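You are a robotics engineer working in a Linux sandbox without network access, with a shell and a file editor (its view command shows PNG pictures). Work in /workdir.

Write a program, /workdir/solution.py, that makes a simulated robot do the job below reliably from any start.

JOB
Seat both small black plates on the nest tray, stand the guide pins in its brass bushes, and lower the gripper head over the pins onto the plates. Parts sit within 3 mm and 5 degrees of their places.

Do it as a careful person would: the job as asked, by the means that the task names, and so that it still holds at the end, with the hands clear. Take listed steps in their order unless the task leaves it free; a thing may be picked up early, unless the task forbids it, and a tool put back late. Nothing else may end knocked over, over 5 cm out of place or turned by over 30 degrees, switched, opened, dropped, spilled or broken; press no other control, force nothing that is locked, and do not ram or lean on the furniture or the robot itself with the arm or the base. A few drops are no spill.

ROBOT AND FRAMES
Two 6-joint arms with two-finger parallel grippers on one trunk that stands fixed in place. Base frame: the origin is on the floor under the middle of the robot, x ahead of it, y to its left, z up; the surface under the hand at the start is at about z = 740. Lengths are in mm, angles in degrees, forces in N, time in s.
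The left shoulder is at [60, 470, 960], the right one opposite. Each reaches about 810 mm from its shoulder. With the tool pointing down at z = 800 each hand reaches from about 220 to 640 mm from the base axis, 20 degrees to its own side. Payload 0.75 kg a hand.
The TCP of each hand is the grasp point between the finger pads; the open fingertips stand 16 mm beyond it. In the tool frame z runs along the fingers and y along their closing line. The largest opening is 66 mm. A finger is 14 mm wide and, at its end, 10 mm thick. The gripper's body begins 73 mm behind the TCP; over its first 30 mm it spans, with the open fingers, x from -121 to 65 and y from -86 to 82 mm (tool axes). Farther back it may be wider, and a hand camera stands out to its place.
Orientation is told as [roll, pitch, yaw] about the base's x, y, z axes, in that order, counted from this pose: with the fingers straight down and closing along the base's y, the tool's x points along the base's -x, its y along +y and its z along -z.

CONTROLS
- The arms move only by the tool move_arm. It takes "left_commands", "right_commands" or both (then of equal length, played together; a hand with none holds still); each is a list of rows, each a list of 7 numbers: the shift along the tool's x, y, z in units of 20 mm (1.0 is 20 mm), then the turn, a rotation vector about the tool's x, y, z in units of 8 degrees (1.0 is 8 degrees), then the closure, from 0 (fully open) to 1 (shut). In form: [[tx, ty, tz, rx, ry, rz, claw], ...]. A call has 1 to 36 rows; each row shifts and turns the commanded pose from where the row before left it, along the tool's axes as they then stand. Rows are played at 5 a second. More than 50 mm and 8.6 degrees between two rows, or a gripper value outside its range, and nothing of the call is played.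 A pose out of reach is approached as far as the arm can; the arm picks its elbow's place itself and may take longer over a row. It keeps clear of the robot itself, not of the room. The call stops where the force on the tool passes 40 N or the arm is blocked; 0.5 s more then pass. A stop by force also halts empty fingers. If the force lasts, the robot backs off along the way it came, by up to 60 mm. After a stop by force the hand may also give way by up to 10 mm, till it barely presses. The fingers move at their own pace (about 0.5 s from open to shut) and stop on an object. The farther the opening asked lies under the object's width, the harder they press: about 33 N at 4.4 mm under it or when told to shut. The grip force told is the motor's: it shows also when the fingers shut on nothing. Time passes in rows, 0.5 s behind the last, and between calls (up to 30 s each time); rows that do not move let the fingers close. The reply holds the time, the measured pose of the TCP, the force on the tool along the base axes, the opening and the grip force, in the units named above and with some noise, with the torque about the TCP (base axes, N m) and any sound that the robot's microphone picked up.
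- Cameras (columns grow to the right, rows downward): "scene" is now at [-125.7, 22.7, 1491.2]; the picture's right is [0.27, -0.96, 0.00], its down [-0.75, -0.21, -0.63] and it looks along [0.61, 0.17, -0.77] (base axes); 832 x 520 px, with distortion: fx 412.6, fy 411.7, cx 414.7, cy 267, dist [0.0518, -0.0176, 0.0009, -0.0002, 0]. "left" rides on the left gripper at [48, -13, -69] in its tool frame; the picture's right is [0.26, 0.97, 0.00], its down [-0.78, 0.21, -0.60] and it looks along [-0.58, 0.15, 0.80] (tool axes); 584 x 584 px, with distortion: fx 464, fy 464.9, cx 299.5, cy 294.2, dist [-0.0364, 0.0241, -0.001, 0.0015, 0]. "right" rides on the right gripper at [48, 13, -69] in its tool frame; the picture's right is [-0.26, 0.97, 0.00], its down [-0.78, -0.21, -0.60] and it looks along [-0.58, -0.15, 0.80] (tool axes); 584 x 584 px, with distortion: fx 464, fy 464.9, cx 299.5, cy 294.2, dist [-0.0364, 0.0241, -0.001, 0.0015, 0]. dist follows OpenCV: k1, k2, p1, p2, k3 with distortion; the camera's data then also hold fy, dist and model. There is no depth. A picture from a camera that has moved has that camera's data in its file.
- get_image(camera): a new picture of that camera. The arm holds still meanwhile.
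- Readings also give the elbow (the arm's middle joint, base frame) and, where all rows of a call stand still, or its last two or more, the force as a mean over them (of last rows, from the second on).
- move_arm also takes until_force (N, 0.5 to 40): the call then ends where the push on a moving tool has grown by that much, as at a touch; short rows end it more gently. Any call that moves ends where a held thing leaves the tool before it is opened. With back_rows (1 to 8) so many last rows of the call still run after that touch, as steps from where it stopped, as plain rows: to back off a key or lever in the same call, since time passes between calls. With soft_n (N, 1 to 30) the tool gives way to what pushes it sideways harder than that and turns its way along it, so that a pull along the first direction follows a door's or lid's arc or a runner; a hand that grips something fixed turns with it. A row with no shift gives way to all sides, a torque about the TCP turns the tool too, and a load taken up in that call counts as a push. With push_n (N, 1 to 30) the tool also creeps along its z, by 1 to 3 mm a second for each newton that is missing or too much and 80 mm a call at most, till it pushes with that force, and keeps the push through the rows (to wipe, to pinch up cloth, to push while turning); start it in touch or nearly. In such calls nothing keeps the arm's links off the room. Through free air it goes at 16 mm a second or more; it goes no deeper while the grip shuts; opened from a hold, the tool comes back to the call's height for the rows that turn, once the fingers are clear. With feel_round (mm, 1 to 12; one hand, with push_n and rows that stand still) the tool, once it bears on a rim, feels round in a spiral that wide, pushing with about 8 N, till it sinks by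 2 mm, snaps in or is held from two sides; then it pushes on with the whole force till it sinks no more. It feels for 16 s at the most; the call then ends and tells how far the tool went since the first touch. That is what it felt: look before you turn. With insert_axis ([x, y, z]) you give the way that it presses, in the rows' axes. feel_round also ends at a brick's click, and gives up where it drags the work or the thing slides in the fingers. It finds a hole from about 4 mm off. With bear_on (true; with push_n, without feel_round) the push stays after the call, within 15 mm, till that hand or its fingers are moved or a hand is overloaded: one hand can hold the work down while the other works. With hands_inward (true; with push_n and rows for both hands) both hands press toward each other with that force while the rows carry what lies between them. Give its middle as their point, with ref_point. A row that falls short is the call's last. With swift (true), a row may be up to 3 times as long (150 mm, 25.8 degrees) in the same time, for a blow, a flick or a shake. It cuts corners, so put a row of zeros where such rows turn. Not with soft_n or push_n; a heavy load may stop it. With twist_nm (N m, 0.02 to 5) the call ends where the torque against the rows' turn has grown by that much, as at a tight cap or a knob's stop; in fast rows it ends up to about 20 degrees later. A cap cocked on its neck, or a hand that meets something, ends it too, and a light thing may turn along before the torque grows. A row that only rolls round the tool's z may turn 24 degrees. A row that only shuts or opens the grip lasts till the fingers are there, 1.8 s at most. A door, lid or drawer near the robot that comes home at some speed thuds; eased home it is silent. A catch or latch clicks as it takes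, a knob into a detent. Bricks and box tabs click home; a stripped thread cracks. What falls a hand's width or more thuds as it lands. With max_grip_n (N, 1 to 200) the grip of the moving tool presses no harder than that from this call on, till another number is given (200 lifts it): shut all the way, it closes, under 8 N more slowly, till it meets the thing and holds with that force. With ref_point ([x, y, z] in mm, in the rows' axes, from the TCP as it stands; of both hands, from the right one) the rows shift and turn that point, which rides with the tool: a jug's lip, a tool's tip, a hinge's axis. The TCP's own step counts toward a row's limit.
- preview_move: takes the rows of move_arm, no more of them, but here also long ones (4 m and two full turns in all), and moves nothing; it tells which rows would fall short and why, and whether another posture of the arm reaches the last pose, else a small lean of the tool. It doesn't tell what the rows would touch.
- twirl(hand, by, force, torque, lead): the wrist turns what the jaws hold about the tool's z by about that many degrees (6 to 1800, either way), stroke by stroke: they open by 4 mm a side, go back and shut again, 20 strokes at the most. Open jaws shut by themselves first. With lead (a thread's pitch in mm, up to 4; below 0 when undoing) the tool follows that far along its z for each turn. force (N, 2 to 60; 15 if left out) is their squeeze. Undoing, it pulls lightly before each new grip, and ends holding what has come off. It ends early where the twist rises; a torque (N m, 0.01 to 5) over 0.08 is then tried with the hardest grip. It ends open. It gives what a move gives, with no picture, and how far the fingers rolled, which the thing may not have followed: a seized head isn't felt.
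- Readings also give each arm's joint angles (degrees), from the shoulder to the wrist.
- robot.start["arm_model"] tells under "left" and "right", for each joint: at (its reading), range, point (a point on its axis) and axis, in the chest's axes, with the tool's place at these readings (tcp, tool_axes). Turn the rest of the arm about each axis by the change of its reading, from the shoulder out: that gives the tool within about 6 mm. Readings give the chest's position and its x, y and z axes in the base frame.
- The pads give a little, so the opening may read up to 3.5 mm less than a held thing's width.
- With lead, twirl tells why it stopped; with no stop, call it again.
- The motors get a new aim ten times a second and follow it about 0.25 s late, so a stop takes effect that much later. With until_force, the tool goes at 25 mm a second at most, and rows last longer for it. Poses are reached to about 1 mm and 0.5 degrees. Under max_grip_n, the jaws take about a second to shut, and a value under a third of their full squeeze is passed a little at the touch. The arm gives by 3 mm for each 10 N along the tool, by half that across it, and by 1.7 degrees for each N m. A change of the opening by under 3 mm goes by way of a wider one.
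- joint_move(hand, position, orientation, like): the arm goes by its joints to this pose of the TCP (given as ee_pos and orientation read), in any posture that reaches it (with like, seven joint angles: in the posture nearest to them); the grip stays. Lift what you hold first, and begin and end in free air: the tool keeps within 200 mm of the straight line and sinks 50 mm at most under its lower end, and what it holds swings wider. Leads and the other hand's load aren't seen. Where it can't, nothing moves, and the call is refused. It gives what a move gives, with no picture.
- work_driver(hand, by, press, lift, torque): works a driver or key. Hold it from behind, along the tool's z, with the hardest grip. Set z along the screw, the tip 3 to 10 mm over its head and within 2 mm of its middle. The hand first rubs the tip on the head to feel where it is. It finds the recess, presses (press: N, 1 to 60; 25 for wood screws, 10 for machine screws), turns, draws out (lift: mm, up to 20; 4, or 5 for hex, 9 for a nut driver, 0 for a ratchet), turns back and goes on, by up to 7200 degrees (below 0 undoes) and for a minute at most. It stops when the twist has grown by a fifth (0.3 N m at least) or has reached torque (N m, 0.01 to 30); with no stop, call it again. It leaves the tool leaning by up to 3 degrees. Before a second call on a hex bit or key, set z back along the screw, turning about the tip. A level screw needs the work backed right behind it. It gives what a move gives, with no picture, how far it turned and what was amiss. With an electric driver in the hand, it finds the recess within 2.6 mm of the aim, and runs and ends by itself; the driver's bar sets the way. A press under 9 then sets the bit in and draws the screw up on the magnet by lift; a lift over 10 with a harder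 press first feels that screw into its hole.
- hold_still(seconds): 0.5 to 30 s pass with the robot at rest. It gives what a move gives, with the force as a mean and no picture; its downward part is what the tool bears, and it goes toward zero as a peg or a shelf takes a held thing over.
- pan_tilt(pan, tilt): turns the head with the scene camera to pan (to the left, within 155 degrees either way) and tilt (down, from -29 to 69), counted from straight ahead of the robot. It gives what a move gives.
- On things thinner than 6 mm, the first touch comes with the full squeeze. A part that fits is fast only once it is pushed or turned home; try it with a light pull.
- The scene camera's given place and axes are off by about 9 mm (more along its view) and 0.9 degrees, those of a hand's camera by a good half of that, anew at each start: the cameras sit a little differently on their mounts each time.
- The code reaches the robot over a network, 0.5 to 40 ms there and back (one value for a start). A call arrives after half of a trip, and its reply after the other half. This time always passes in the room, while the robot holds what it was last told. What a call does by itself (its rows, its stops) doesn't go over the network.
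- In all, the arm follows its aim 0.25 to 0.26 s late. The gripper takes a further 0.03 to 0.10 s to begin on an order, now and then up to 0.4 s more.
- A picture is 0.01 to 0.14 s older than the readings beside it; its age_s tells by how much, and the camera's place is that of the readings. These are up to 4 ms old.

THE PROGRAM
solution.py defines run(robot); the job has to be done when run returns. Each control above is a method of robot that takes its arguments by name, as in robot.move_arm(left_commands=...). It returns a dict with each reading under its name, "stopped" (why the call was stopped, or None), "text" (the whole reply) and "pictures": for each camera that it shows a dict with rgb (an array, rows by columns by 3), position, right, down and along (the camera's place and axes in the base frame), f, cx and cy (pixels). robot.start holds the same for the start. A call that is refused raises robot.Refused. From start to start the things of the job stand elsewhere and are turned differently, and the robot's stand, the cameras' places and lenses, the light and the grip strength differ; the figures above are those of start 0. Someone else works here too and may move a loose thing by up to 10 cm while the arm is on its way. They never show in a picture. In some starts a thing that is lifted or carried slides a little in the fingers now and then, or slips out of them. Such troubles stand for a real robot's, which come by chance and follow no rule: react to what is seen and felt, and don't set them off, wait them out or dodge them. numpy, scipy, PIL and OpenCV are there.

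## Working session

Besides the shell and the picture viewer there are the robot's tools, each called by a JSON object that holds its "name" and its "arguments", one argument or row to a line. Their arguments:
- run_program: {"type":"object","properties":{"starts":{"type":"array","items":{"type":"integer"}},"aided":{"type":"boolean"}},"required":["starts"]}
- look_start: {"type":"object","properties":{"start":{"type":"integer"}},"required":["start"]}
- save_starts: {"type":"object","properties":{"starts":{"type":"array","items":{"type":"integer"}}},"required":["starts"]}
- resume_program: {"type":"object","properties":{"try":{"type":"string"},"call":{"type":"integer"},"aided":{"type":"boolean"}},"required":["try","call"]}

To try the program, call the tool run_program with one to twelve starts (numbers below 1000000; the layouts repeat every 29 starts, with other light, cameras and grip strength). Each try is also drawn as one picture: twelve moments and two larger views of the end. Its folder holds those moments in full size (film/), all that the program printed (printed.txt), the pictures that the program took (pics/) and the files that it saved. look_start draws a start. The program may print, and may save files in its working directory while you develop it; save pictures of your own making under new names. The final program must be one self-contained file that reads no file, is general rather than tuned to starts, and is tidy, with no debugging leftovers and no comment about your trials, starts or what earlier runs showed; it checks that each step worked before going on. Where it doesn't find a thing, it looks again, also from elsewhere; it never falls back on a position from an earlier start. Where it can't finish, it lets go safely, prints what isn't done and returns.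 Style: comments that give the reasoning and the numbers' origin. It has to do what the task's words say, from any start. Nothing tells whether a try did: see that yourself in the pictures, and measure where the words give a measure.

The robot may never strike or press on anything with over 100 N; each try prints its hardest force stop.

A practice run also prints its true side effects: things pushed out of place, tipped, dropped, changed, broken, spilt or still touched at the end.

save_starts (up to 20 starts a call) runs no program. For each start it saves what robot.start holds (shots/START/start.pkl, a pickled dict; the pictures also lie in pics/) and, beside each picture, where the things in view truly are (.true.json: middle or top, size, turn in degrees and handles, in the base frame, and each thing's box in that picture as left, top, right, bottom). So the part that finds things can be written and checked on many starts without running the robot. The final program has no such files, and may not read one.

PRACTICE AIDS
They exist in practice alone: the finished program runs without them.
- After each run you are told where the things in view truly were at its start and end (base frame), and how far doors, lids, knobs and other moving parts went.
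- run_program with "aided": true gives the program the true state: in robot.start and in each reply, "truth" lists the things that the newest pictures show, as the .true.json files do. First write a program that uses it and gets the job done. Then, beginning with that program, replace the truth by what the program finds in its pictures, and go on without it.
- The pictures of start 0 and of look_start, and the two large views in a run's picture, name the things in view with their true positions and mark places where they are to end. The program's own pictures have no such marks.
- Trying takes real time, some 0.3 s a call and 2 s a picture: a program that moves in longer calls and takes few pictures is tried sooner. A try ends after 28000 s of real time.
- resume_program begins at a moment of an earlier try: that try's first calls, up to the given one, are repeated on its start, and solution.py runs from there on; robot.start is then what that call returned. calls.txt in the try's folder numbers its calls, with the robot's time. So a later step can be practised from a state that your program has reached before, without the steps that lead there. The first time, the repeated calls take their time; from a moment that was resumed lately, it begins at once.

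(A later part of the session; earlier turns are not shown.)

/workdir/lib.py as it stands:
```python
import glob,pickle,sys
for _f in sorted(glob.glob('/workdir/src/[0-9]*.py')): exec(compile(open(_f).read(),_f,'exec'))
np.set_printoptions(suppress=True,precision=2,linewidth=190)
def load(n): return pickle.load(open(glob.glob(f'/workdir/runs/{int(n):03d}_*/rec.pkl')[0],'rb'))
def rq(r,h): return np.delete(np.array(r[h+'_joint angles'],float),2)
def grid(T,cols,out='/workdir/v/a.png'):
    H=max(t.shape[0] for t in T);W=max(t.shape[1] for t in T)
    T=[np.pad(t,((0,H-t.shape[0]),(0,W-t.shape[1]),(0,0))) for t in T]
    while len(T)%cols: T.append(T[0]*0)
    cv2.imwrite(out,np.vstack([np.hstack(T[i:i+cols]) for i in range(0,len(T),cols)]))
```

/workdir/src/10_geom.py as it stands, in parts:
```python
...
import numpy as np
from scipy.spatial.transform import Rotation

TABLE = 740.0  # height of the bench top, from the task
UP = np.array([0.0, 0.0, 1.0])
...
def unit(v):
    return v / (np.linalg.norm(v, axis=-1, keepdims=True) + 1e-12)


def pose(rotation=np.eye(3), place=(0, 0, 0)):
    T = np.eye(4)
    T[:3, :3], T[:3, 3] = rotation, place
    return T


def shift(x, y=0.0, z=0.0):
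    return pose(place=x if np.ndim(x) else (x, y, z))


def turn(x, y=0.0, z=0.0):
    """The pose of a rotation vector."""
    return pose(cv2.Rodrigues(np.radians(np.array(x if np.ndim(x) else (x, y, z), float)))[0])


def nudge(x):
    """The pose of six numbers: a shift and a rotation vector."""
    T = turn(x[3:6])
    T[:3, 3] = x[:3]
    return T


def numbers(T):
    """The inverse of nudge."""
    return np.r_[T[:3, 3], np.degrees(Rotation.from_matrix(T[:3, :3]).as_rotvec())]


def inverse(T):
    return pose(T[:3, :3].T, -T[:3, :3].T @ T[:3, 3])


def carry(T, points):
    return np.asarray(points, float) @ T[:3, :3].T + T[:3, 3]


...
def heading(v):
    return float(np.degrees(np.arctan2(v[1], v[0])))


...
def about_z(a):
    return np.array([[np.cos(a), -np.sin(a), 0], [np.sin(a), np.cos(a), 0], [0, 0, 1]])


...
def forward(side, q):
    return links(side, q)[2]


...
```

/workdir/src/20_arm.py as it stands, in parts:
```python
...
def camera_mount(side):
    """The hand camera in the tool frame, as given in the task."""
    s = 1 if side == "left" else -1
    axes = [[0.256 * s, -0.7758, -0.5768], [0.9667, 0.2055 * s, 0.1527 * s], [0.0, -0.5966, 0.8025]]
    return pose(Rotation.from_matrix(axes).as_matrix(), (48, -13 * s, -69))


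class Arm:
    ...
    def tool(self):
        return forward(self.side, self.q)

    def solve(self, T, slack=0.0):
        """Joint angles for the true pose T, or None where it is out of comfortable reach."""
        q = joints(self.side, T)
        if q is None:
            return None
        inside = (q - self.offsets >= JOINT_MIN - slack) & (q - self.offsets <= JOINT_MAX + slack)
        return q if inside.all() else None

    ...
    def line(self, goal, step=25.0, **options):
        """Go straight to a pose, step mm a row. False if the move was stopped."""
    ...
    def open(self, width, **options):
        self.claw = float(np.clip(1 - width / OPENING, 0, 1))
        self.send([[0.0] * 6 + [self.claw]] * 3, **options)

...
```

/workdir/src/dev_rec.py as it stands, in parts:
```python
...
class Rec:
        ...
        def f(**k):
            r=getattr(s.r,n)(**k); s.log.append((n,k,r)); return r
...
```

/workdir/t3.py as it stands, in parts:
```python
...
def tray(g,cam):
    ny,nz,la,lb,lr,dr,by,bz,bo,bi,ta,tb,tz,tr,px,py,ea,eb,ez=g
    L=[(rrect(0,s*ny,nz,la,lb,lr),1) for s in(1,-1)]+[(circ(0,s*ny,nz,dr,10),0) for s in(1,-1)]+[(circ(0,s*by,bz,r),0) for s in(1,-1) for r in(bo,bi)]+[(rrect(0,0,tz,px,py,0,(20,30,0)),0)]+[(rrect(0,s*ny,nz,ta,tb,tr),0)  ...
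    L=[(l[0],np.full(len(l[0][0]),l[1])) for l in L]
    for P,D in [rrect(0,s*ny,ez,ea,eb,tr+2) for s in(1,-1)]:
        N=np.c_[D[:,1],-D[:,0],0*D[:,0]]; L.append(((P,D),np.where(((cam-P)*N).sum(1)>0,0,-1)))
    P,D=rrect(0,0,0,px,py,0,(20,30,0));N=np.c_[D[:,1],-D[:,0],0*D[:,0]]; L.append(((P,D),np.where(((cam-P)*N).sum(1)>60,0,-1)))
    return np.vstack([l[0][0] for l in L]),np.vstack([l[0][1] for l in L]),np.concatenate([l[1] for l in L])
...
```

View /workdir/v/b.png

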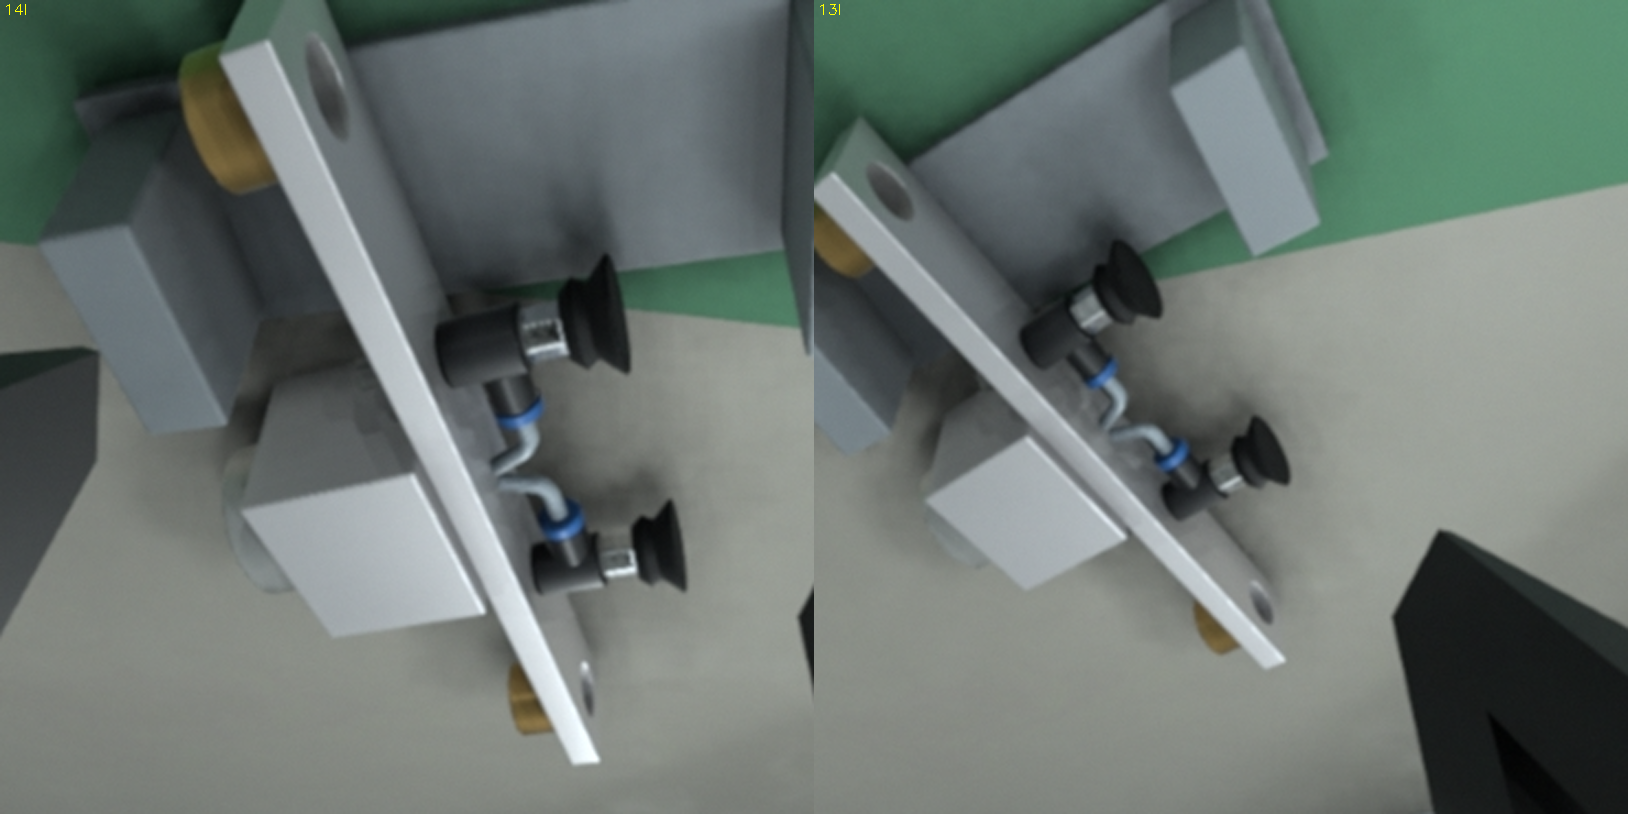

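View /workdir/v/a.png

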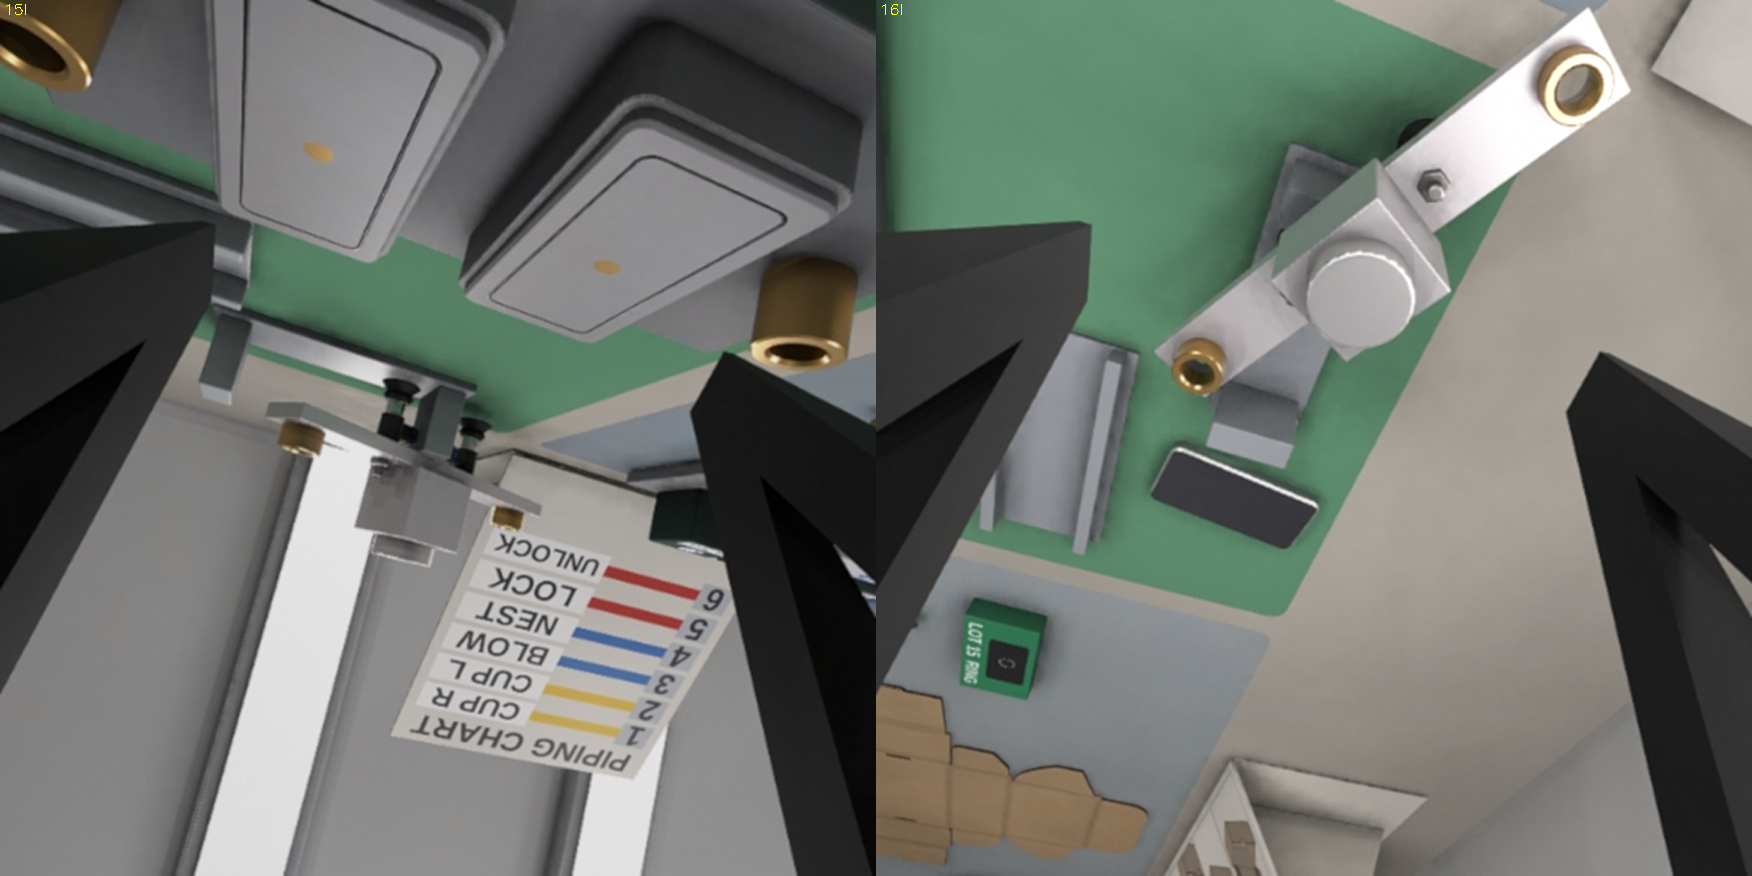

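```bash
cd /workdir; cat > src/12_shapes.py <<'E'


# ---------------------------------------------------------------- shapes

class Solid:
    """A convex body. Its planes tell what lies inside it and what it hides."""

    def __init__(self, corners):
        self.corners = np.array(corners, float)
        self.planes = np.unique(ConvexHull(self.corners).equations.round(5), axis=0)

    def distance(self, points):
        """How far points lie outside (a little less near corners); negative inside."""
        return (points @ self.planes[:, :3].T + self.planes[:, 3]).max(-1)

    def hides(self, eye, points, margin):
        """Whether the body, grown by margin, stands between the eye and each point."""
        at_eye = self.planes[:, :3] @ eye + self.planes[:, 3] - margin
        rate = (points - eye) @ self.planes[:, :3].T + 1e-9
        crossing = -at_eye / rate
        enters = np.where(rate < 0, crossing, 0).max(1)
        return enters < np.where(rate > 0, crossing, 1).min(1, initial=1)


def outline(length, width, radius, spacing):
    """Points round a rectangle with rounded corners, and the direction of the line at each."""
    points, tangents = [], []
    for quarter in range(4):
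        a, b = np.array((length, width)[::-1 if quarter % 2 else 1]) / 2
        count = int(np.ceil(2 * (b - radius) / spacing))
        side = [(a, ((i + 0.5) / count * 2 - 1) * (b - radius), np.pi / 2) for i in range(count)]
        count = max(int(np.ceil(radius * np.pi / 2 / spacing)), 3) if radius else 0
        arc = [(a - radius * (1 - np.cos(w)), b - radius * (1 - np.sin(w)), w + np.pi / 2)
               for w in (np.arange(count) + 0.5) / max(count, 1) * np.pi / 2]
        R = about_z(quarter * np.pi / 2)
        points += [R @ (x, y, 0) for x, y, _ in side + arc]
        tangents += [R @ (np.cos(w), np.sin(w), 0) for _, _, w in side + arc]
    return np.array(points), np.array(tangents)


class Prism(Solid):
    """An upright box, rounded box or cylinder. rims says which of its bottom and top edges show."""

    def __init__(self, length, width, radius, bottom, top, x=0.0, y=0.0, rims="bottom top", spacing=5.0):
        self.radius = radius
        self.axes = np.array([(x + sx * (length / 2 - radius), y + sy * (width / 2 - radius), 0)
                              for sx, sy in ((1, 1), (-1, 1), (-1, -1), (1, -1))])
        arcs = [(axis, np.radians(90 * i + w)) for i, axis in enumerate(self.axes) for w in (0, 30, 60, 90)]
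        super().__init__(np.unique([axis + (radius * np.cos(w), radius * np.sin(w), z)
                                    for axis, w in arcs for z in (bottom, top)], axis=0))
        points, tangents = outline(length, width, radius, spacing)
        self.rims = [(points + (x, y, z), tangents) for name, z in (("bottom", bottom), ("top", top)) if name in rims]
        count = int((top - bottom) / spacing + 0.3)
        self.heights = bottom + (np.arange(count) + 0.5) / max(count, 1) * (top - bottom)

    def uprights(self, eye):
        """Points on the upright edges: sharp corners, or where the line of sight grazes round ones."""
        feet = list(self.axes) if not self.radius else []
        for quarter, axis in enumerate(self.axes if self.radius else []):
            away = (eye - axis)[:2]
            spread = np.degrees(np.arccos(min(self.radius / (np.linalg.norm(away) + 1e-6), 1)))
            for w in (heading(away) + spread, heading(away) - spread):
                if w % 360 // 90 == quarter:
                    feet.append(axis + about_z(np.radians(w)) @ (self.radius, 0, 0))
        return np.array([foot + UP * z for foot in feet for z in self.heights]).reshape(-1, 3)


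def cylinder(diameter, bottom, top, x=0.0, y=0.0, **options):
    return Prism(diameter, diameter, diameter / 2, bottom, top, x, y, **options)


def mark(length, width, radius, z, x=0.0, y=0.0):
    """A level outline on a surface: a bore's mouth, a change of colour or a drawn line."""
    points, tangents = outline(length, width, radius, 5.0)
    return points + (x, y, z), tangents


class Shape:
    """A thing as prisms, with further edges (marks) and thin dark lines on it."""

    def __init__(self, name, solids, marks=(), lines=()):
        self.name, self.solids = name, solids
        curves = [rim for solid in solids for rim in solid.rims] + list(marks) + list(lines)
        self.points, self.tangents = (np.vstack(part) for part in zip(*curves))
        self.is_line = np.arange(len(self.points)) >= len(self.points) - sum(len(p) for p, _ in lines)
        self.corners = np.vstack([solid.corners for solid in solids])
        self.middle = (self.corners.min(0) + self.corners.max(0)) / 2

    def distance(self, points):
        return np.min([solid.distance(points) for solid in self.solids], axis=0)

    def hides(self, eye, points, margin):
        return np.any([solid.hides(eye, points, margin) for solid in self.solids], axis=0)

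    def edges(self, eye):
        """The edge points that can be seen from eye, their directions, and which are on lines."""
        uprights = np.vstack([solid.uprights(eye) for solid in self.solids])
        points = np.vstack([self.points, uprights])
        tangents = np.vstack([self.tangents, np.tile(UP, (len(uprights), 1))])
        seen = ~self.hides(eye, points, -0.25)
        return points[seen], tangents[seen], np.r_[self.is_line, np.zeros(len(uprights), bool)][seen]


class Thing:
    """A shape at a pose."""

    def __init__(self, shape, T, score=0.0):
        self.shape, self.pose, self.score = shape, T, score

    @property
    def middle(self):
        return carry(self.pose, self.shape.middle)

    @property
    def corners(self):
        return carry(self.pose, self.shape.corners)

    def distance(self, points):
        return self.shape.distance(carry(inverse(self.pose), points))

    def hides(self, eye, points, margin):
        back = inverse(self.pose)
        return self.shape.hides(carry(back, eye), carry(back, points), margin)
E
cat > src/14_things.py <<'E'


# The things of the job, measured in pictures from several sides. Each stands on its z = 0.
NEST_Y, BUSH_Y, BUSH_TOP = 32.0, 84.0, 34.0
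TRAY = Shape(
    "tray",
    [Prism(114.5, 199.2, 0, 0, 13.5, rims="top", spacing=8)]
    + [Prism(89, 43.5, 5, 13.5, 28, y=y, rims="", spacing=99) for y in (-NEST_Y, NEST_Y)]
    + [Prism(85, 38.8, 4, 28, 31.3, y=y, rims="top") for y in (-NEST_Y, NEST_Y)]
    + [cylinder(20.2, 13.5, BUSH_TOP, y=y, rims="top", spacing=3) for y in (-BUSH_Y, BUSH_Y)],
    marks=[mark(5.8, 5.8, 2.9, 31.3, y=y) for y in (-NEST_Y, NEST_Y)]
    + [mark(13.6, 13.6, 6.8, BUSH_TOP, y=y) for y in (-BUSH_Y, BUSH_Y)],
    lines=[mark(75, 29, 3.5, 31.3, y=y) for y in (-NEST_Y, NEST_Y)])
E
cat > src/16_vision.py <<'E'


# ---------------------------------------------------------------- pictures

class View:
    """A picture with the lens's distortion taken out, and the pose of its camera."""

    def __init__(self, shot, camera, screens=()):
        self.focal, self.centre = np.array([shot["f"], shot["fy"]]), np.array([shot["cx"], shot["cy"]])
        K = np.array([[shot["f"], 0, shot["cx"]], [0, shot["fy"], shot["cy"]], [0, 0, 1]])
        self.size = np.array(shot["rgb"].shape[1::-1])
        maps = cv2.initUndistortRectifyMap(K, np.array(shot["dist"], float), None, K, self.size, cv2.CV_32FC1)
        self.rgb = cv2.remap(shot["rgb"], *maps, cv2.INTER_CUBIC, borderMode=cv2.BORDER_REPLICATE)
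        self.smooth = cv2.GaussianBlur(self.rgb.astype("f4"), (0, 0), 0.7)
        self.camera = camera
        self.clear = np.zeros(self.size[::-1], "u1")  # where the picture isn't covered by a hand
        self.clear[4:-4, 4:-4] = 1
        for corners in screens:
            self.cover(corners)

    def cover(self, corners, margin=7):
        """Blank out a convex body, given by its corners in the camera's frame."""
        near = 4.0
        front, back = corners[corners[:, 2] >= near], corners[corners[:, 2] < near]
        cuts = [a + (b - a) * (a[2] - near) / (a[2] - b[2]) for a in front for b in back]
        if len(front):
            hull = cv2.convexHull(self.project(np.array([*front, *cuts]), np.eye(4)).round().astype("i4"))
            cv2.fillConvexPoly(self.clear, hull, 0)
            cv2.polylines(self.clear, [hull], True, 0, 2 * margin)

    def project(self, points, to_camera=None):
        p = carry(inverse(self.camera) if to_camera is None else to_camera, points)
        return p[..., :2] / np.maximum(p[..., 2:], 1) * self.focal + self.centre

    def rays(self, pixels):
        flat = (np.asarray(pixels, float) - self.centre) / self.focal
        return np.concatenate([flat, np.ones_like(flat[..., :1])], -1) @ self.camera[:3, :3].T

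    def shows(self, pixels):
        u, v = np.moveaxis(np.clip(pixels.round(), 0, self.size - 1).astype(int), -1, 0)
        return self.clear[v, u] > 0

    def colours(self, pixels):
        return cv2.remap(self.smooth, np.atleast_3d(pixels).astype("f4"), None, cv2.INTER_LINEAR)

    def seek(self, pixels, normals, is_line, reach):
        """For each pixel, how far along its normal the likeliest edge (or dark line) lies; NaN if none."""
        steps = np.arange(-reach - 2.5, reach + 2.6, 0.5)
        track = pixels[:, None] + normals[:, None] * steps[:, None]
        along = (normals[:, ::-1] * (-1, 1))[:, None]
        profile = sum(self.colours(track + k * along) for k in (-1, 0, 1)) / 3
        grey = profile.mean(2)
        contrast = np.linalg.norm(profile[:, 5:-3] - profile[:, 3:-5], axis=2)
        groove = np.minimum(grey[:, 8:], grey[:, :-8]) / 2 + (grey[:, 8:] + grey[:, :-8]) / 4 - grey[:, 4:-4]
        strength, steps = np.where(is_line[:, None], groove, contrast), steps[5:-5]
        before, at, after = strength[:, :-2], strength[:, 1:-1], strength[:, 2:]
        peak = (at >= before) & (at > after) & (at > FAINTEST_EDGE)
        merit = np.where(peak, np.sqrt(np.abs(at)) * np.exp(-0.85 * (steps / reach) ** 2), 0)
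        best = np.arange(len(pixels)), merit.argmax(1)
        between = (before - after)[best] / np.minimum((before - 2 * at + after)[best], -1e-6) / 4
        return np.where(merit.any(1), steps[best[1]] + between, np.nan)

    def match(self, shape, to_camera, reach, others=()):
        """A shape's edge points in sight, their pixels and normals, and the offsets to the edges seen."""
        points, tangents, is_line = shape.edges(inverse(to_camera)[:3, 3])
        pixels = self.project(points, to_camera)
        seen = self.shows(pixels)
        for other in others:
            seen &= ~other.hides(self.camera[:3, 3], carry(self.camera @ to_camera, points), 0.0)
        points, pixels = points[seen], pixels[seen]
        normals = unit(self.project(points + 0.1 * tangents[seen], to_camera) - pixels)[:, ::-1] * (1, -1)
        offsets = self.seek(pixels, normals, is_line[seen], reach) if seen.any() else np.zeros(0)
        return points, pixels, normals, offsets


FAINTEST_EDGE = 4.0  # grey levels over a pixel; the cameras' grain stays under this once smoothed


def fit(shape, views, placed, spread, reaches, others=()):
    """Pull a shape's edges onto those in the views.

    placed(x) gives the shape's pose in each camera for the numbers x, which are expected to be
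    zero within spread. Edges are sought within each of the reaches (pixels) in turn, and stray
    ones lose their weight. Returns x and its covariance.
    """
    x, prior = np.zeros(len(spread)), np.diag(1 / np.array(spread, float) ** 2)
    for reach in reaches:
        poses = [placed(x + 1e-3 * e) for e in np.eye(len(x))]
        slopes, misses = [], []
        for i, (view, T) in enumerate(zip(views, placed(x))):
            points, pixels, normals, offsets = view.match(shape, T, reach, others)
            found = np.isfinite(offsets)
            moved = np.array([view.project(points[found], p[i]) for p in poses]) - pixels[found]
            slopes.append((moved * normals[found]).sum(2).T / 1e-3)
            misses.append(offsets[found])
        J, miss, step = np.vstack(slopes), np.concatenate(misses), np.zeros(len(x))
        for width in reach * np.array([0.6, 0.6, 0.35, 0.25, 0.25]):
            weight = 1 / (1 + ((J @ step - miss) / width) ** 2) ** 2
            information = J.T @ (J * weight[:, None]) + prior
            step = np.linalg.solve(information, J.T @ (weight * miss) - prior @ x)
        x = x + step
    return x, np.linalg.inv(information)


def agreement(thing, views, others=(), within=1.0):
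    """The share of a thing's edge points in sight that lie on an edge in the views, and their number."""
    offsets = np.concatenate([view.match(thing.shape, inverse(view.camera) @ thing.pose, 2.0, others)[3]
                              for view in views] + [np.zeros(0)])
    return float((np.abs(offsets) < within).sum() / (len(offsets) + 5)), len(offsets)


def refine(thing, views, reaches=(6, 4, 2.5, 1.5), spread=(8, 8, 8, 8, 8, 8), others=()):
    """The thing at the pose near its own that fits the views best."""
    pivot = shift(thing.middle)

    def moved(x):
        return pivot @ nudge(x) @ inverse(pivot) @ thing.pose

    x, _ = fit(thing.shape, views, lambda x: [inverse(view.camera) @ moved(x) for view in views],
               spread, reaches, others)
    found = Thing(thing.shape, moved(x))
    found.score = agreement(found, views, others)[0]
    return found


def register(view, thing, reaches, spread, others=()):
    """Correct a view's camera pose by a thing whose pose is known. Returns the covariance."""
    x, covariance = fit(thing.shape, [view], lambda x: [inverse(view.camera @ nudge(x)) @ thing.pose],
                        spread, reaches, others)
    view.camera = view.camera @ nudge(x)
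    return covariance
E
sed -i 's/^from scipy.spatial.transform import Rotation/from scipy.optimize import least_squares\nfrom scipy.spatial import ConvexHull\nfrom scipy.spatial.transform import Rotation/' src/10_geom.py
cat >> lib.py <<'E'
def pics(n):
    "list of (camera, shot, last reply, truth)"
    out=[];L=load(n);last=L[0][2]
    for name,k,r in L[1:]:
        if name=='get_image': out.append((k['camera'],r['pictures'][k['camera']],last,r.get('truth')))
        elif 'left_ee_pos' in r: last=r
    return out
def given(shot): return pose(Rotation.from_matrix(np.array([shot['right'],shot['down'],shot['along']]).T).as_matrix(),shot['position'])
def draw(view,things,s=1.5,crop=None,mask=False,others=True):
    im=view.rgb[...,::-1].copy()
    if mask: im[view.clear==0,2]=120
    im=cv2.resize(im,None,fx=s,fy=s,interpolation=cv2.INTER_CUBIC); A=[]
    for t in things:
        P,uv,n,off=view.match(t.shape,inverse(view.camera)@t.pose,2.0,[o for o in things if o is not t] if others else ()); A+=list(uv)
        for p,o in zip(uv,off): cv2.circle(im,tuple(np.round(((p+.5)*s-.5)*16).astype(int)),int(12+s*3),(0,0,255) if abs(o)<1 else (255,255,0),-1,cv2.LINE_AA,4)
    if crop and len(A):
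        a=np.maximum(np.min(A,0)-crop,0)*s;b=(np.max(A,0)+crop)*s; im=im[int(a[1]):int(b[1]),int(a[0]):int(b[0])]
    return im
E
python - <<'E'
import pickle
from lib import *
P=pics(8); print(P[0][1].keys()); 
for t in P[0][3]: print(t)
E
```

```text
dict_keys(['position', 'right', 'down', 'along', 'f', 'cx', 'cy', 'fy', 'dist', 'model', 'age_s', 'rgb'])
{'name': 'small black plate', 'centre': [509.0, 189.0, 760.0], 'size': [46.0, 92.0, 8.0], 'yaw': -94.0, 'tilt': 0, 'foot_top_z': [756.0, 764.0]}
{'name': 'guide pin', 'centre': [353.0, -22.0, 792.0], 'size': [12.0, 12.0, 94.0], 'yaw': -76.0, 'tilt': 0, 'foot_top_z': [745.0, 839.0]}
{'name': 'small black plate', 'centre': [520.0, 80.0, 755.0], 'size': [46.0, 92.0, 8.0], 'yaw': -171.0, 'tilt': 19, 'foot_top_z': [744.0, 766.0]}
{'name': 'guide pin', 'centre': [402.0, -10.0, 792.0], 'size': [12.0, 12.0, 94.0], 'yaw': -76.0, 'tilt': 0, 'foot_top_z': [745.0, 839.0]}
{'name': 'gripper head', 'centre': [710.0, 132.0, 760.0], 'size': [196.0, 40.0, 91.0], 'yaw': -157.0, 'tilt': 90, 'foot_top_z': [740.0, 780.0]}
{'name': 'yellow plug', 'centre': [340.0, 491.0, 746.0], 'size': [13.0, 15.0, 41.0], 'yaw': -90.0, 'tilt': 90, 'foot_top_z': [740.0, 753.0]}
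{'name': 'brown mailer right front ear', 'centre': [330.0, -565.0, 741.0], 'handles': [[334.0, -578.0, 741.0]], 'moves': 'turns', 'axis': [-1.0, 0.0, 0.0], 'pivot': [328.0, -545.0, 741.0], 'now': -0.0, 'shut_open': [90.0, 0.0]}
{'name': 'blue plug', 'centre': [408.0, 491.0, 746.0], 'size': [13.0, 15.0, 41.0], 'yaw': -90.0, 'tilt': 90, 'foot_top_z': [740.0, 753.0]}
{'name': 'brown mailer front wall', 'centre': [329.0, -465.0, 741.0], 'moves': 'turns', 'axis': [0.0, 1.0, 0.0], 'pivot': [358.0, -465.0, 741.0], 'now': 0.0, 'shut_open': [90.0, 0.0]}
{'name': 'brown mailer', 'centre': [403.0, -465.0, 741.0], 'size': [166.0, 91.0, 3.0], 'yaw': -90.0, 'tilt': 0, 'foot_top_z': [740.0, 743.0]}
{'name': 'brown mailer right outer wall', 'centre': [403.0, -578.0, 741.0], 'moves': 'turns', 'axis': [-1.0, 0.0, 0.0], 'pivot': [403.0, -548.0, 741.0], 'now': -0.0, 'shut_open': [90.0, 0.0]}
{'name': 'yellow plug', 'centre': [306.0, 401.0, 746.0], 'size': [13.0, 15.0, 41.0], 'yaw': -90.0, 'tilt': 90, 'foot_top_z': [740.0, 753.0]}
{'name': 'blue plug', 'centre': [374.0, 401.0, 746.0], 'size': [13.0, 15.0, 41.0], 'yaw': -90.0, 'tilt': 90, 'foot_top_z': [740.0, 753.0]}
{'name': 'brown mailer right wall top', 'centre': [403.0, -610.0, 741.0], 'moves': 'turns', 'axis': [-1.0, 0.0, 0.0], 'pivot': [403.0, -606.0, 741.0], 'now': -0.0, 'shut_open': [90.0, 0.0]}
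{'name': 'red plug', 'centre': [476.0, 491.0, 746.0], 'size': [13.0, 15.0, 41.0], 'yaw': -90.0, 'tilt': 90, 'foot_top_z': [740.0, 753.0]}
{'name': 'brown mailer right inner wall', 'centre': [403.0, -641.0, 741.0], 'handles': [[403.0, -662.0, 741.0]], 'moves': 'turns', 'axis': [-1.0, 0.0, 0.0], 'pivot': [403.0, -613.0, 741.0], 'now': -0.0, 'shut_open': [90.0, 0.0]}
```

```bash
cd /workdir; cat >> src/16_vision.py <<'E'


class EdgeMap:
    """A grid over the bench: how well the views agree on a level edge, by direction, height and place.

    An edge in a picture may lie at any height along its line of sight, but only at its true
    height does it fall into the same cell from all sides.
    """
    CELL = np.array([3.0, 3.0, 4.0])
    DIRECTIONS = 16

    def __init__(self, views, low, high):
        self.low = np.array(low, float)
        self.count = np.ceil((high - self.low) / self.CELL).astype(int) + 1
        nx, ny, nz = self.count
        centres = self.low + self.CELL * np.moveaxis(np.mgrid[:nx:2, :ny:2, :nz], 0, -1)
        total, seen = np.zeros((self.DIRECTIONS, nx, ny, nz), "f4"), np.full((nx, ny, nz), 0.3, "f4")
        for view in views:
            total += self.edges(view)
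            seen += view.shows(view.project(centres)).repeat(2, 0).repeat(2, 1)[:nx, :ny]
        # Print and clutter have edges in all directions; taking off the mean keeps them from fitting anything.
        total = (total - total.mean(0)) / seen
        self.grid = np.ascontiguousarray(np.moveaxis(100 * total, 3, 1)).astype("i2")

    def edges(self, view):
        dx, dy = (cv2.Sobel(view.smooth, cv2.CV_32F, *order) for order in ((1, 0), (0, 1)))
        thin = cv2.Canny(dx.astype("i2"), dy.astype("i2"), 4 * FAINTEST_EDGE, 8 * FAINTEST_EDGE, L2gradient=True)
        v, u = np.nonzero(thin * view.clear)
        colour = (dx[v, u] ** 2 + dy[v, u] ** 2).argmax(1)
        pixels, tangents = np.c_[u, v], unit(np.c_[-dy[v, u, colour], dx[v, u, colour]])
        rays = view.rays(pixels)
        direction = self.direction(np.cross(np.cross(rays, view.rays(pixels + tangents)), UP))
        eye, heights = view.camera[:3, 3], self.low[2] + self.CELL[2] * np.arange(self.count[2])
        length = (heights[:, None] - eye[2]) / np.minimum(rays[:, 2], -1e-3)
        cells = np.round((eye + length[..., None] * rays - self.low) / self.CELL).astype(int)
        inside = ((cells >= 0) & (cells < self.count)).all(2) & (length > 0)
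        hits = np.zeros((self.DIRECTIONS, *self.count), "u1")
        hits[(np.broadcast_to(direction, inside.shape)[inside], *cells[inside].T)] = 100
        flat = hits.reshape(-1, *self.count[1:])
        hits = np.maximum(flat, cv2.dilate(flat, np.ones((3, 3))) // 10 * 7).reshape(hits.shape)
        hits = np.maximum(hits, np.maximum(np.roll(hits, 1, 0), np.roll(hits, -1, 0)) // 10 * 7)
        return hits * np.float32(0.01)

    def direction(self, tangents):
        half_turns = np.arctan2(tangents[:, 1], tangents[:, 0]) / np.pi
        return np.round(half_turns * self.DIRECTIONS).astype(int) % self.DIRECTIONS

    def search(self, shape, rests, count, yaws=(0, 180), apart=20.0):
        """The likeliest poses of a shape, best first. rests are its poses but for x, y and yaw."""
        size = np.linalg.norm(shape.corners - shape.middle, axis=1).max()
        pad, (nx, ny, nz) = int(size / self.CELL[0]) + 2, self.count
        grid = np.pad(self.grid, ((0, 0), (0, 0), (pad, pad), (pad, pad)))
        best, which, tried = np.zeros((nx, ny), "f4"), np.zeros((nx, ny), int), []
        for rest in rests:
            rest = shift(-carry(rest, shape.middle) * (1, 1, 0)) @ rest
            points, tangents, _ = shape.edges(carry(inverse(rest), (0, 0, 3000)))
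            level = np.flatnonzero(np.abs(tangents @ rest[2, :3]) < 0.5)
            chosen = level[np.linspace(0, len(level) - 1, min(len(level), 30 + int(size / 2))).astype(int)]
            for yaw in np.arange(*yaws, np.degrees(2 * self.CELL[0] / size)):
                T = turn(0, 0, yaw) @ rest
                cells = np.round((carry(T, points[chosen]) - UP * self.low[2]) / self.CELL).astype(int)
                total = np.zeros((nx, ny), "i2")
                for (x, y, z), d in zip(cells + (pad, pad, 0), self.direction(tangents[chosen] @ T[:3, :3].T)):
                    if 0 <= z < nz:
                        total += grid[d, z, x:x + nx, y:y + ny]
                total = total * np.float32(0.01 / len(chosen))
                which[total > best] = len(tried)
                np.maximum(best, total, out=best)
                tried.append(T)
        found = []
        while len(found) < count and best.max() > 0:
            x, y = map(int, np.unravel_index(best.argmax(), best.shape))
            found.append(Thing(shape, shift(*(self.low + self.CELL * (x, y, 0))[:2]) @ tried[which[x, y]], best[x, y]))
            cv2.circle(best, (y, x), int(apart / self.CELL[0]), 0, -1)
        return found
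E
cat > t12.py <<'E'
from lib import *
import time
for s in range(int(sys.argv[1]),int(sys.argv[2])):
    st=pickle.load(open(f'shots/{s}/start.pkl','rb'))
    import json
    tr=[t for f in glob.glob(f'shots/{s}/pics/*.true.json') for t in (lambda j: j if isinstance(j,list) else j['things'])(json.load(open(f))) if t['name']=='nest tray']
    c=np.array(tr[0]['centre']) if tr else np.zeros(3)
    for cam,shot in st['pictures'].items():
        v=View(shot,given(shot)); 
        if cam!='scene' and not v.shows(v.project(c+np.array([[0,60,0],[0,-60,0]]))).all(): continue
        t=time.time()
        if cam=='scene':
            m=EdgeMap([v],(220,-100,TABLE-12),(520,350,TABLE+52)); t1=time.time()
            F=m.search(TRAY,[shift(0,0,TABLE+dz) for dz in(-16,0,16)],2)
        else:
            m=EdgeMap([v],c+[-60,-60,-45],c+[60,60,65]); t1=time.time()
            F=m.search(TRAY,[shift(0,0,TABLE+dz) for dz in range(-40,41,8)],2,yaws=(-10,10))
        t2=time.time(); r=refine(F[0],[v],(10,6,4,2.5,1.5) if cam!='scene' else (3,2,1.5),[20]*3+[5]*3)
        print(s,cam,[round(float(f.score),2) for f in F],round(r.score,2),numbers(r.pose)-np.r_[c[:2],TABLE,0,0,0],np.round([t1-t,t2-t1,time.time()-t2],2))
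E
python t12.py 0 14
```

```text
0 scene [0.36, 0.27] 0.82 [ 5.11  8.94 -0.82  0.25 -0.38 -0.51] [0.26 0.21 0.02]
1 scene [0.31, 0.22] 0.75 [ 8.85 -9.14  0.67 -0.76 -0.58 -0.08] [0.2  0.2  0.02]
2 scene [0.33, 0.26] 0.79 [16.48 27.51 -2.78  0.41 -0.51  1.17] [0.21 0.37 0.04]
3 scene [0.33, 0.27] 0.71 [-5.42  6.33  5.77 -0.5   0.36  0.16] [0.15 0.21 0.02]
3 left [0.33, 0.24] 0.64 [-12.13  -2.81  -1.05  -2.04   9.67  -0.67] [0.08 0.08 0.04]
4 scene [0.36, 0.3] 0.68 [10.83 21.8  16.99  0.58 -0.86  0.22] [0.14 0.2  0.02]
5 scene [0.32, 0.24] 0.83 [10.39 -5.91 27.4   0.63 -0.62 -0.77] [0.15 0.2  0.02]
6 scene [0.33, 0.22] 0.72 [16.89  1.03 -3.97 -0.03  0.08 -0.22] [0.17 0.29 0.02]
6 left [0.34, 0.21] 0.94 [-1.13 -0.45 -1.5  -0.58  0.6   0.64] [0.09 0.08 0.04]
7 scene [0.37, 0.26] 0.91 [-12.52 -10.05   4.35  -0.18   0.15  -0.16] [0.15 0.2  0.02]
8 scene [0.34, 0.31] 0.64 [-11.4    9.24   9.88  -1.13   0.95   1.02] [0.16 0.21 0.02]
8 left [0.3, 0.19] 0.91 [ -2.89 -12.46  -1.78  -2.06   0.82   0.88] [0.09 0.08 0.03]
9 scene [0.32, 0.25] 0.72 [-7.7   7.44  5.04  0.45  0.14  0.76] [0.15 0.2  0.02]
10 scene [0.3, 0.27] 0.73 [-11.13   7.61   1.1   -0.77   0.24   0.25] [0.21 0.32 0.03]
10 left [0.31, 0.22] 0.9 [ 9.06  9.15 -1.4   1.33 -0.46  2.48] [0.12 0.14 0.06]
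11 scene [0.36, 0.34] 0.69 [ 6.84  1.76 12.36 -0.95 -0.5  -0.97] [0.2  0.29 0.02]
12 scene [0.33, 0.28] 0.71 [-10.31  -9.5  -13.67  -0.25   0.88  -0.5 ] [0.21 0.29 0.03]
13 scene [0.37, 0.33] 0.87 [ 7.24 -1.64  5.58  1.   -0.77  0.08] [0.22 0.34 0.03]
```

```bash
cd /workdir; cat > t13.py <<'E'
from lib import *
import time
def darkmask(v):
    g=cv2.GaussianBlur(v.rgb,(0,0),1.5).max(2)
    m=cv2.morphologyEx((g<62).astype('u1'),cv2.MORPH_OPEN,np.ones((7,7),'u1')); n,lab=cv2.connectedComponents(m)
    ids=set(lab[-1])|set(lab[250:,0])|set(lab[250:,-1]); ids.discard(0)
    v.clear&=cv2.dilate(np.isin(lab,list(ids)).astype('u1'),np.ones((9,9),'u1'))==0
def calib(S,tray0,extra=False):
    sides=['left','right']
    spread=np.r_[20,20,1,.05,.05,2,np.tile([2,2,2,2,2,2,3,3,5,.4,.4,.4],2)]
    def un(x): return tray0@nudge(x[:6]),{s:(x[6+12*i:12+12*i],camera_mount(s)@nudge(x[12+12*i:18+12*i])) for i,s in enumerate(sides)}
    def raw(x):
        t,A=un(x); return [numbers(inverse(t@ct)@forward(s,q+A[s][0])@A[s][1]) for s,q,ct,W in S]
    def res(x): return np.concatenate([W@r for r,(s,q,ct,W) in zip(raw(x),S)]+[x/spread])
    o=least_squares(res,np.zeros(30),x_scale=spread); return o,un(o.x),raw(o.x)
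def run_cal(n,verbose=True):
    P=pics(n); L=load(n); tr=[t for p in P for t in p[3] if t['name']=='nest tray'][0]; c=np.array(tr['centre']); tray=Thing(TRAY,shift(c[0],c[1],TABLE)); S=[];V=[]
    for i,(cam,shot,r,_) in enumerate(P):
        if cam=='scene': V.append(View(shot,given(shot))); continue
        v=View(shot,forward(cam,rq(r,cam))@camera_mount(cam)); darkmask(v); V.append(v); v.q=rq(r,cam); v.side=cam; v.width=r[cam+'_gripper_width']
        if not v.shows(v.project(c+np.array([[0,30,0],[0,-30,0]]))).all() or v.width<60: continue
        m=EdgeMap([v],c+[-60,-60,-45],c+[60,60,65]); F=m.search(TRAY,[shift(0,0,TABLE+dz) for dz in range(-40,41,8)],1,yaws=(-10,10))
        f=refine(F[0],[v],(10,6,4,2.5,1.5),[20]*3+[5]*3); v.camera=tray.pose@inverse(f.pose)@v.camera
        C=register(v,tray,(1.5,),[20]*3+[5]*3)*1.0+np.diag([.5]*3+[.08]*3)**2
        if verbose: print(i,cam,round(f.score,2),np.sqrt(np.diag(C)))
        if f.score>.7: S.append((cam,v.q,inverse(tray.pose)@v.camera,np.linalg.inv(np.linalg.cholesky(C))))
    o,(t,A),R=calib(S,tray.pose); sd=np.sqrt(np.diag(np.linalg.inv(o.jac.T@o.jac)))
    if verbose:
        for r in R: print(r)
        print('tray',o.x[:6],sd[:6],'cost',o.cost)
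        for k in(6,12,18,24): print(o.x[k:k+6],sd[k:k+6])
    for v in V:
        if hasattr(v,'q'): v.tool=forward(v.side,v.q+A[v.side][0]); v.camera=v.tool@A[v.side][1]; v.mount=A[v.side][1]
    return V,t,A,P
if __name__=='__main__':
    V,t,A,P=run_cal(8); pickle.dump(([(v.camera,getattr(v,'tool',None)) for v in V],t,A),open('cal8.pkl','wb'))
E
python t13.py
```

```text
1 left 0.89 [1.06 1.14 0.56 0.22 0.19 0.11]
4 left 0.9 [1.08 1.17 0.56 0.22 0.2  0.11]
5 left 0.92 [1.33 1.35 0.61 0.24 0.22 0.12]
6 left 0.9 [1.57 1.17 0.59 0.21 0.27 0.12]
7 left 0.82 [0.72 0.7  0.54 0.14 0.14 0.11]
8 left 0.95 [1.75 1.53 0.65 0.22 0.24 0.13]
17 right 0.94 [0.84 0.94 0.57 0.16 0.14 0.13]
20 right 0.95 [0.85 0.95 0.57 0.16 0.14 0.13]
21 right 0.9 [1.06 0.98 0.6  0.16 0.16 0.17]
22 right 0.96 [1.05 1.09 0.58 0.18 0.17 0.12]
23 right 0.89 [0.74 0.77 0.55 0.14 0.13 0.13]
24 right 0.95 [1.63 1.68 0.72 0.22 0.2  0.19]
[ 0.21 -0.31 -0.35 -0.11 -0.07  0.05]
[ 0.65 -0.41 -0.07 -0.2  -0.1   0.01]
[-0.36 -0.29  0.18 -0.02  0.1   0.01]
[ 0.46 -1.01 -0.1  -0.19 -0.08 -0.08]
[-0.24  0.25 -0.2   0.18  0.01  0.03]
[-0.93  0.77  0.22  0.13  0.12 -0.06]
[ 0.4  -0.36  0.17  0.04 -0.05 -0.01]
[ 0.64 -0.28 -0.09 -0.03  0.04 -0.07]
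[-0.16  0.5  -0.22 -0.07 -0.08  0.02]
[-0.84 -0.27  0.25 -0.1   0.07 -0.04]
[-0.03  0.27  0.09 -0.01 -0.02  0.05]
[ 0.07 -0.96  0.06  0.    0.01 -0.03]
tray [-6.95  0.59 -0.2  -0.01  0.01 -0.14] [1.52 1.64 0.86 0.05 0.05 0.3 ] cost 16.01739339872842
[-0.42 -0.06  0.44  0.73  1.75 -0.08] [0.29 0.22 0.25 0.08 0.15 0.46]
[1.48 0.18 5.48 0.04 0.3  0.2 ] [0.7  0.65 0.82 0.11 0.25 0.32]
[ 0.11 -0.77  0.76  1.07  0.19  0.88] [0.12 0.54 0.71 0.12 0.31 0.51]
[ -2.59   0.7  -12.6    0.09   0.45   0.43] [1.14 1.69 1.66 0.17 0.26 0.32]
```

```bash
cd /workdir; python - <<'E'
from lib import *
P=pics(8); T=[]
for i in (1,2,3,17,18,19):
    cam,shot,r,_=P[i]; v=View(shot,np.eye(4)); im=(255*(v.rgb[...,::-1]/255.)**0.55).astype('u1'); print(r[cam+'_gripper_width'])
    T.append(im)
grid(T,3)
E
```

```text
66.0
43.8
22.3
66.1
44.1
21.9
```

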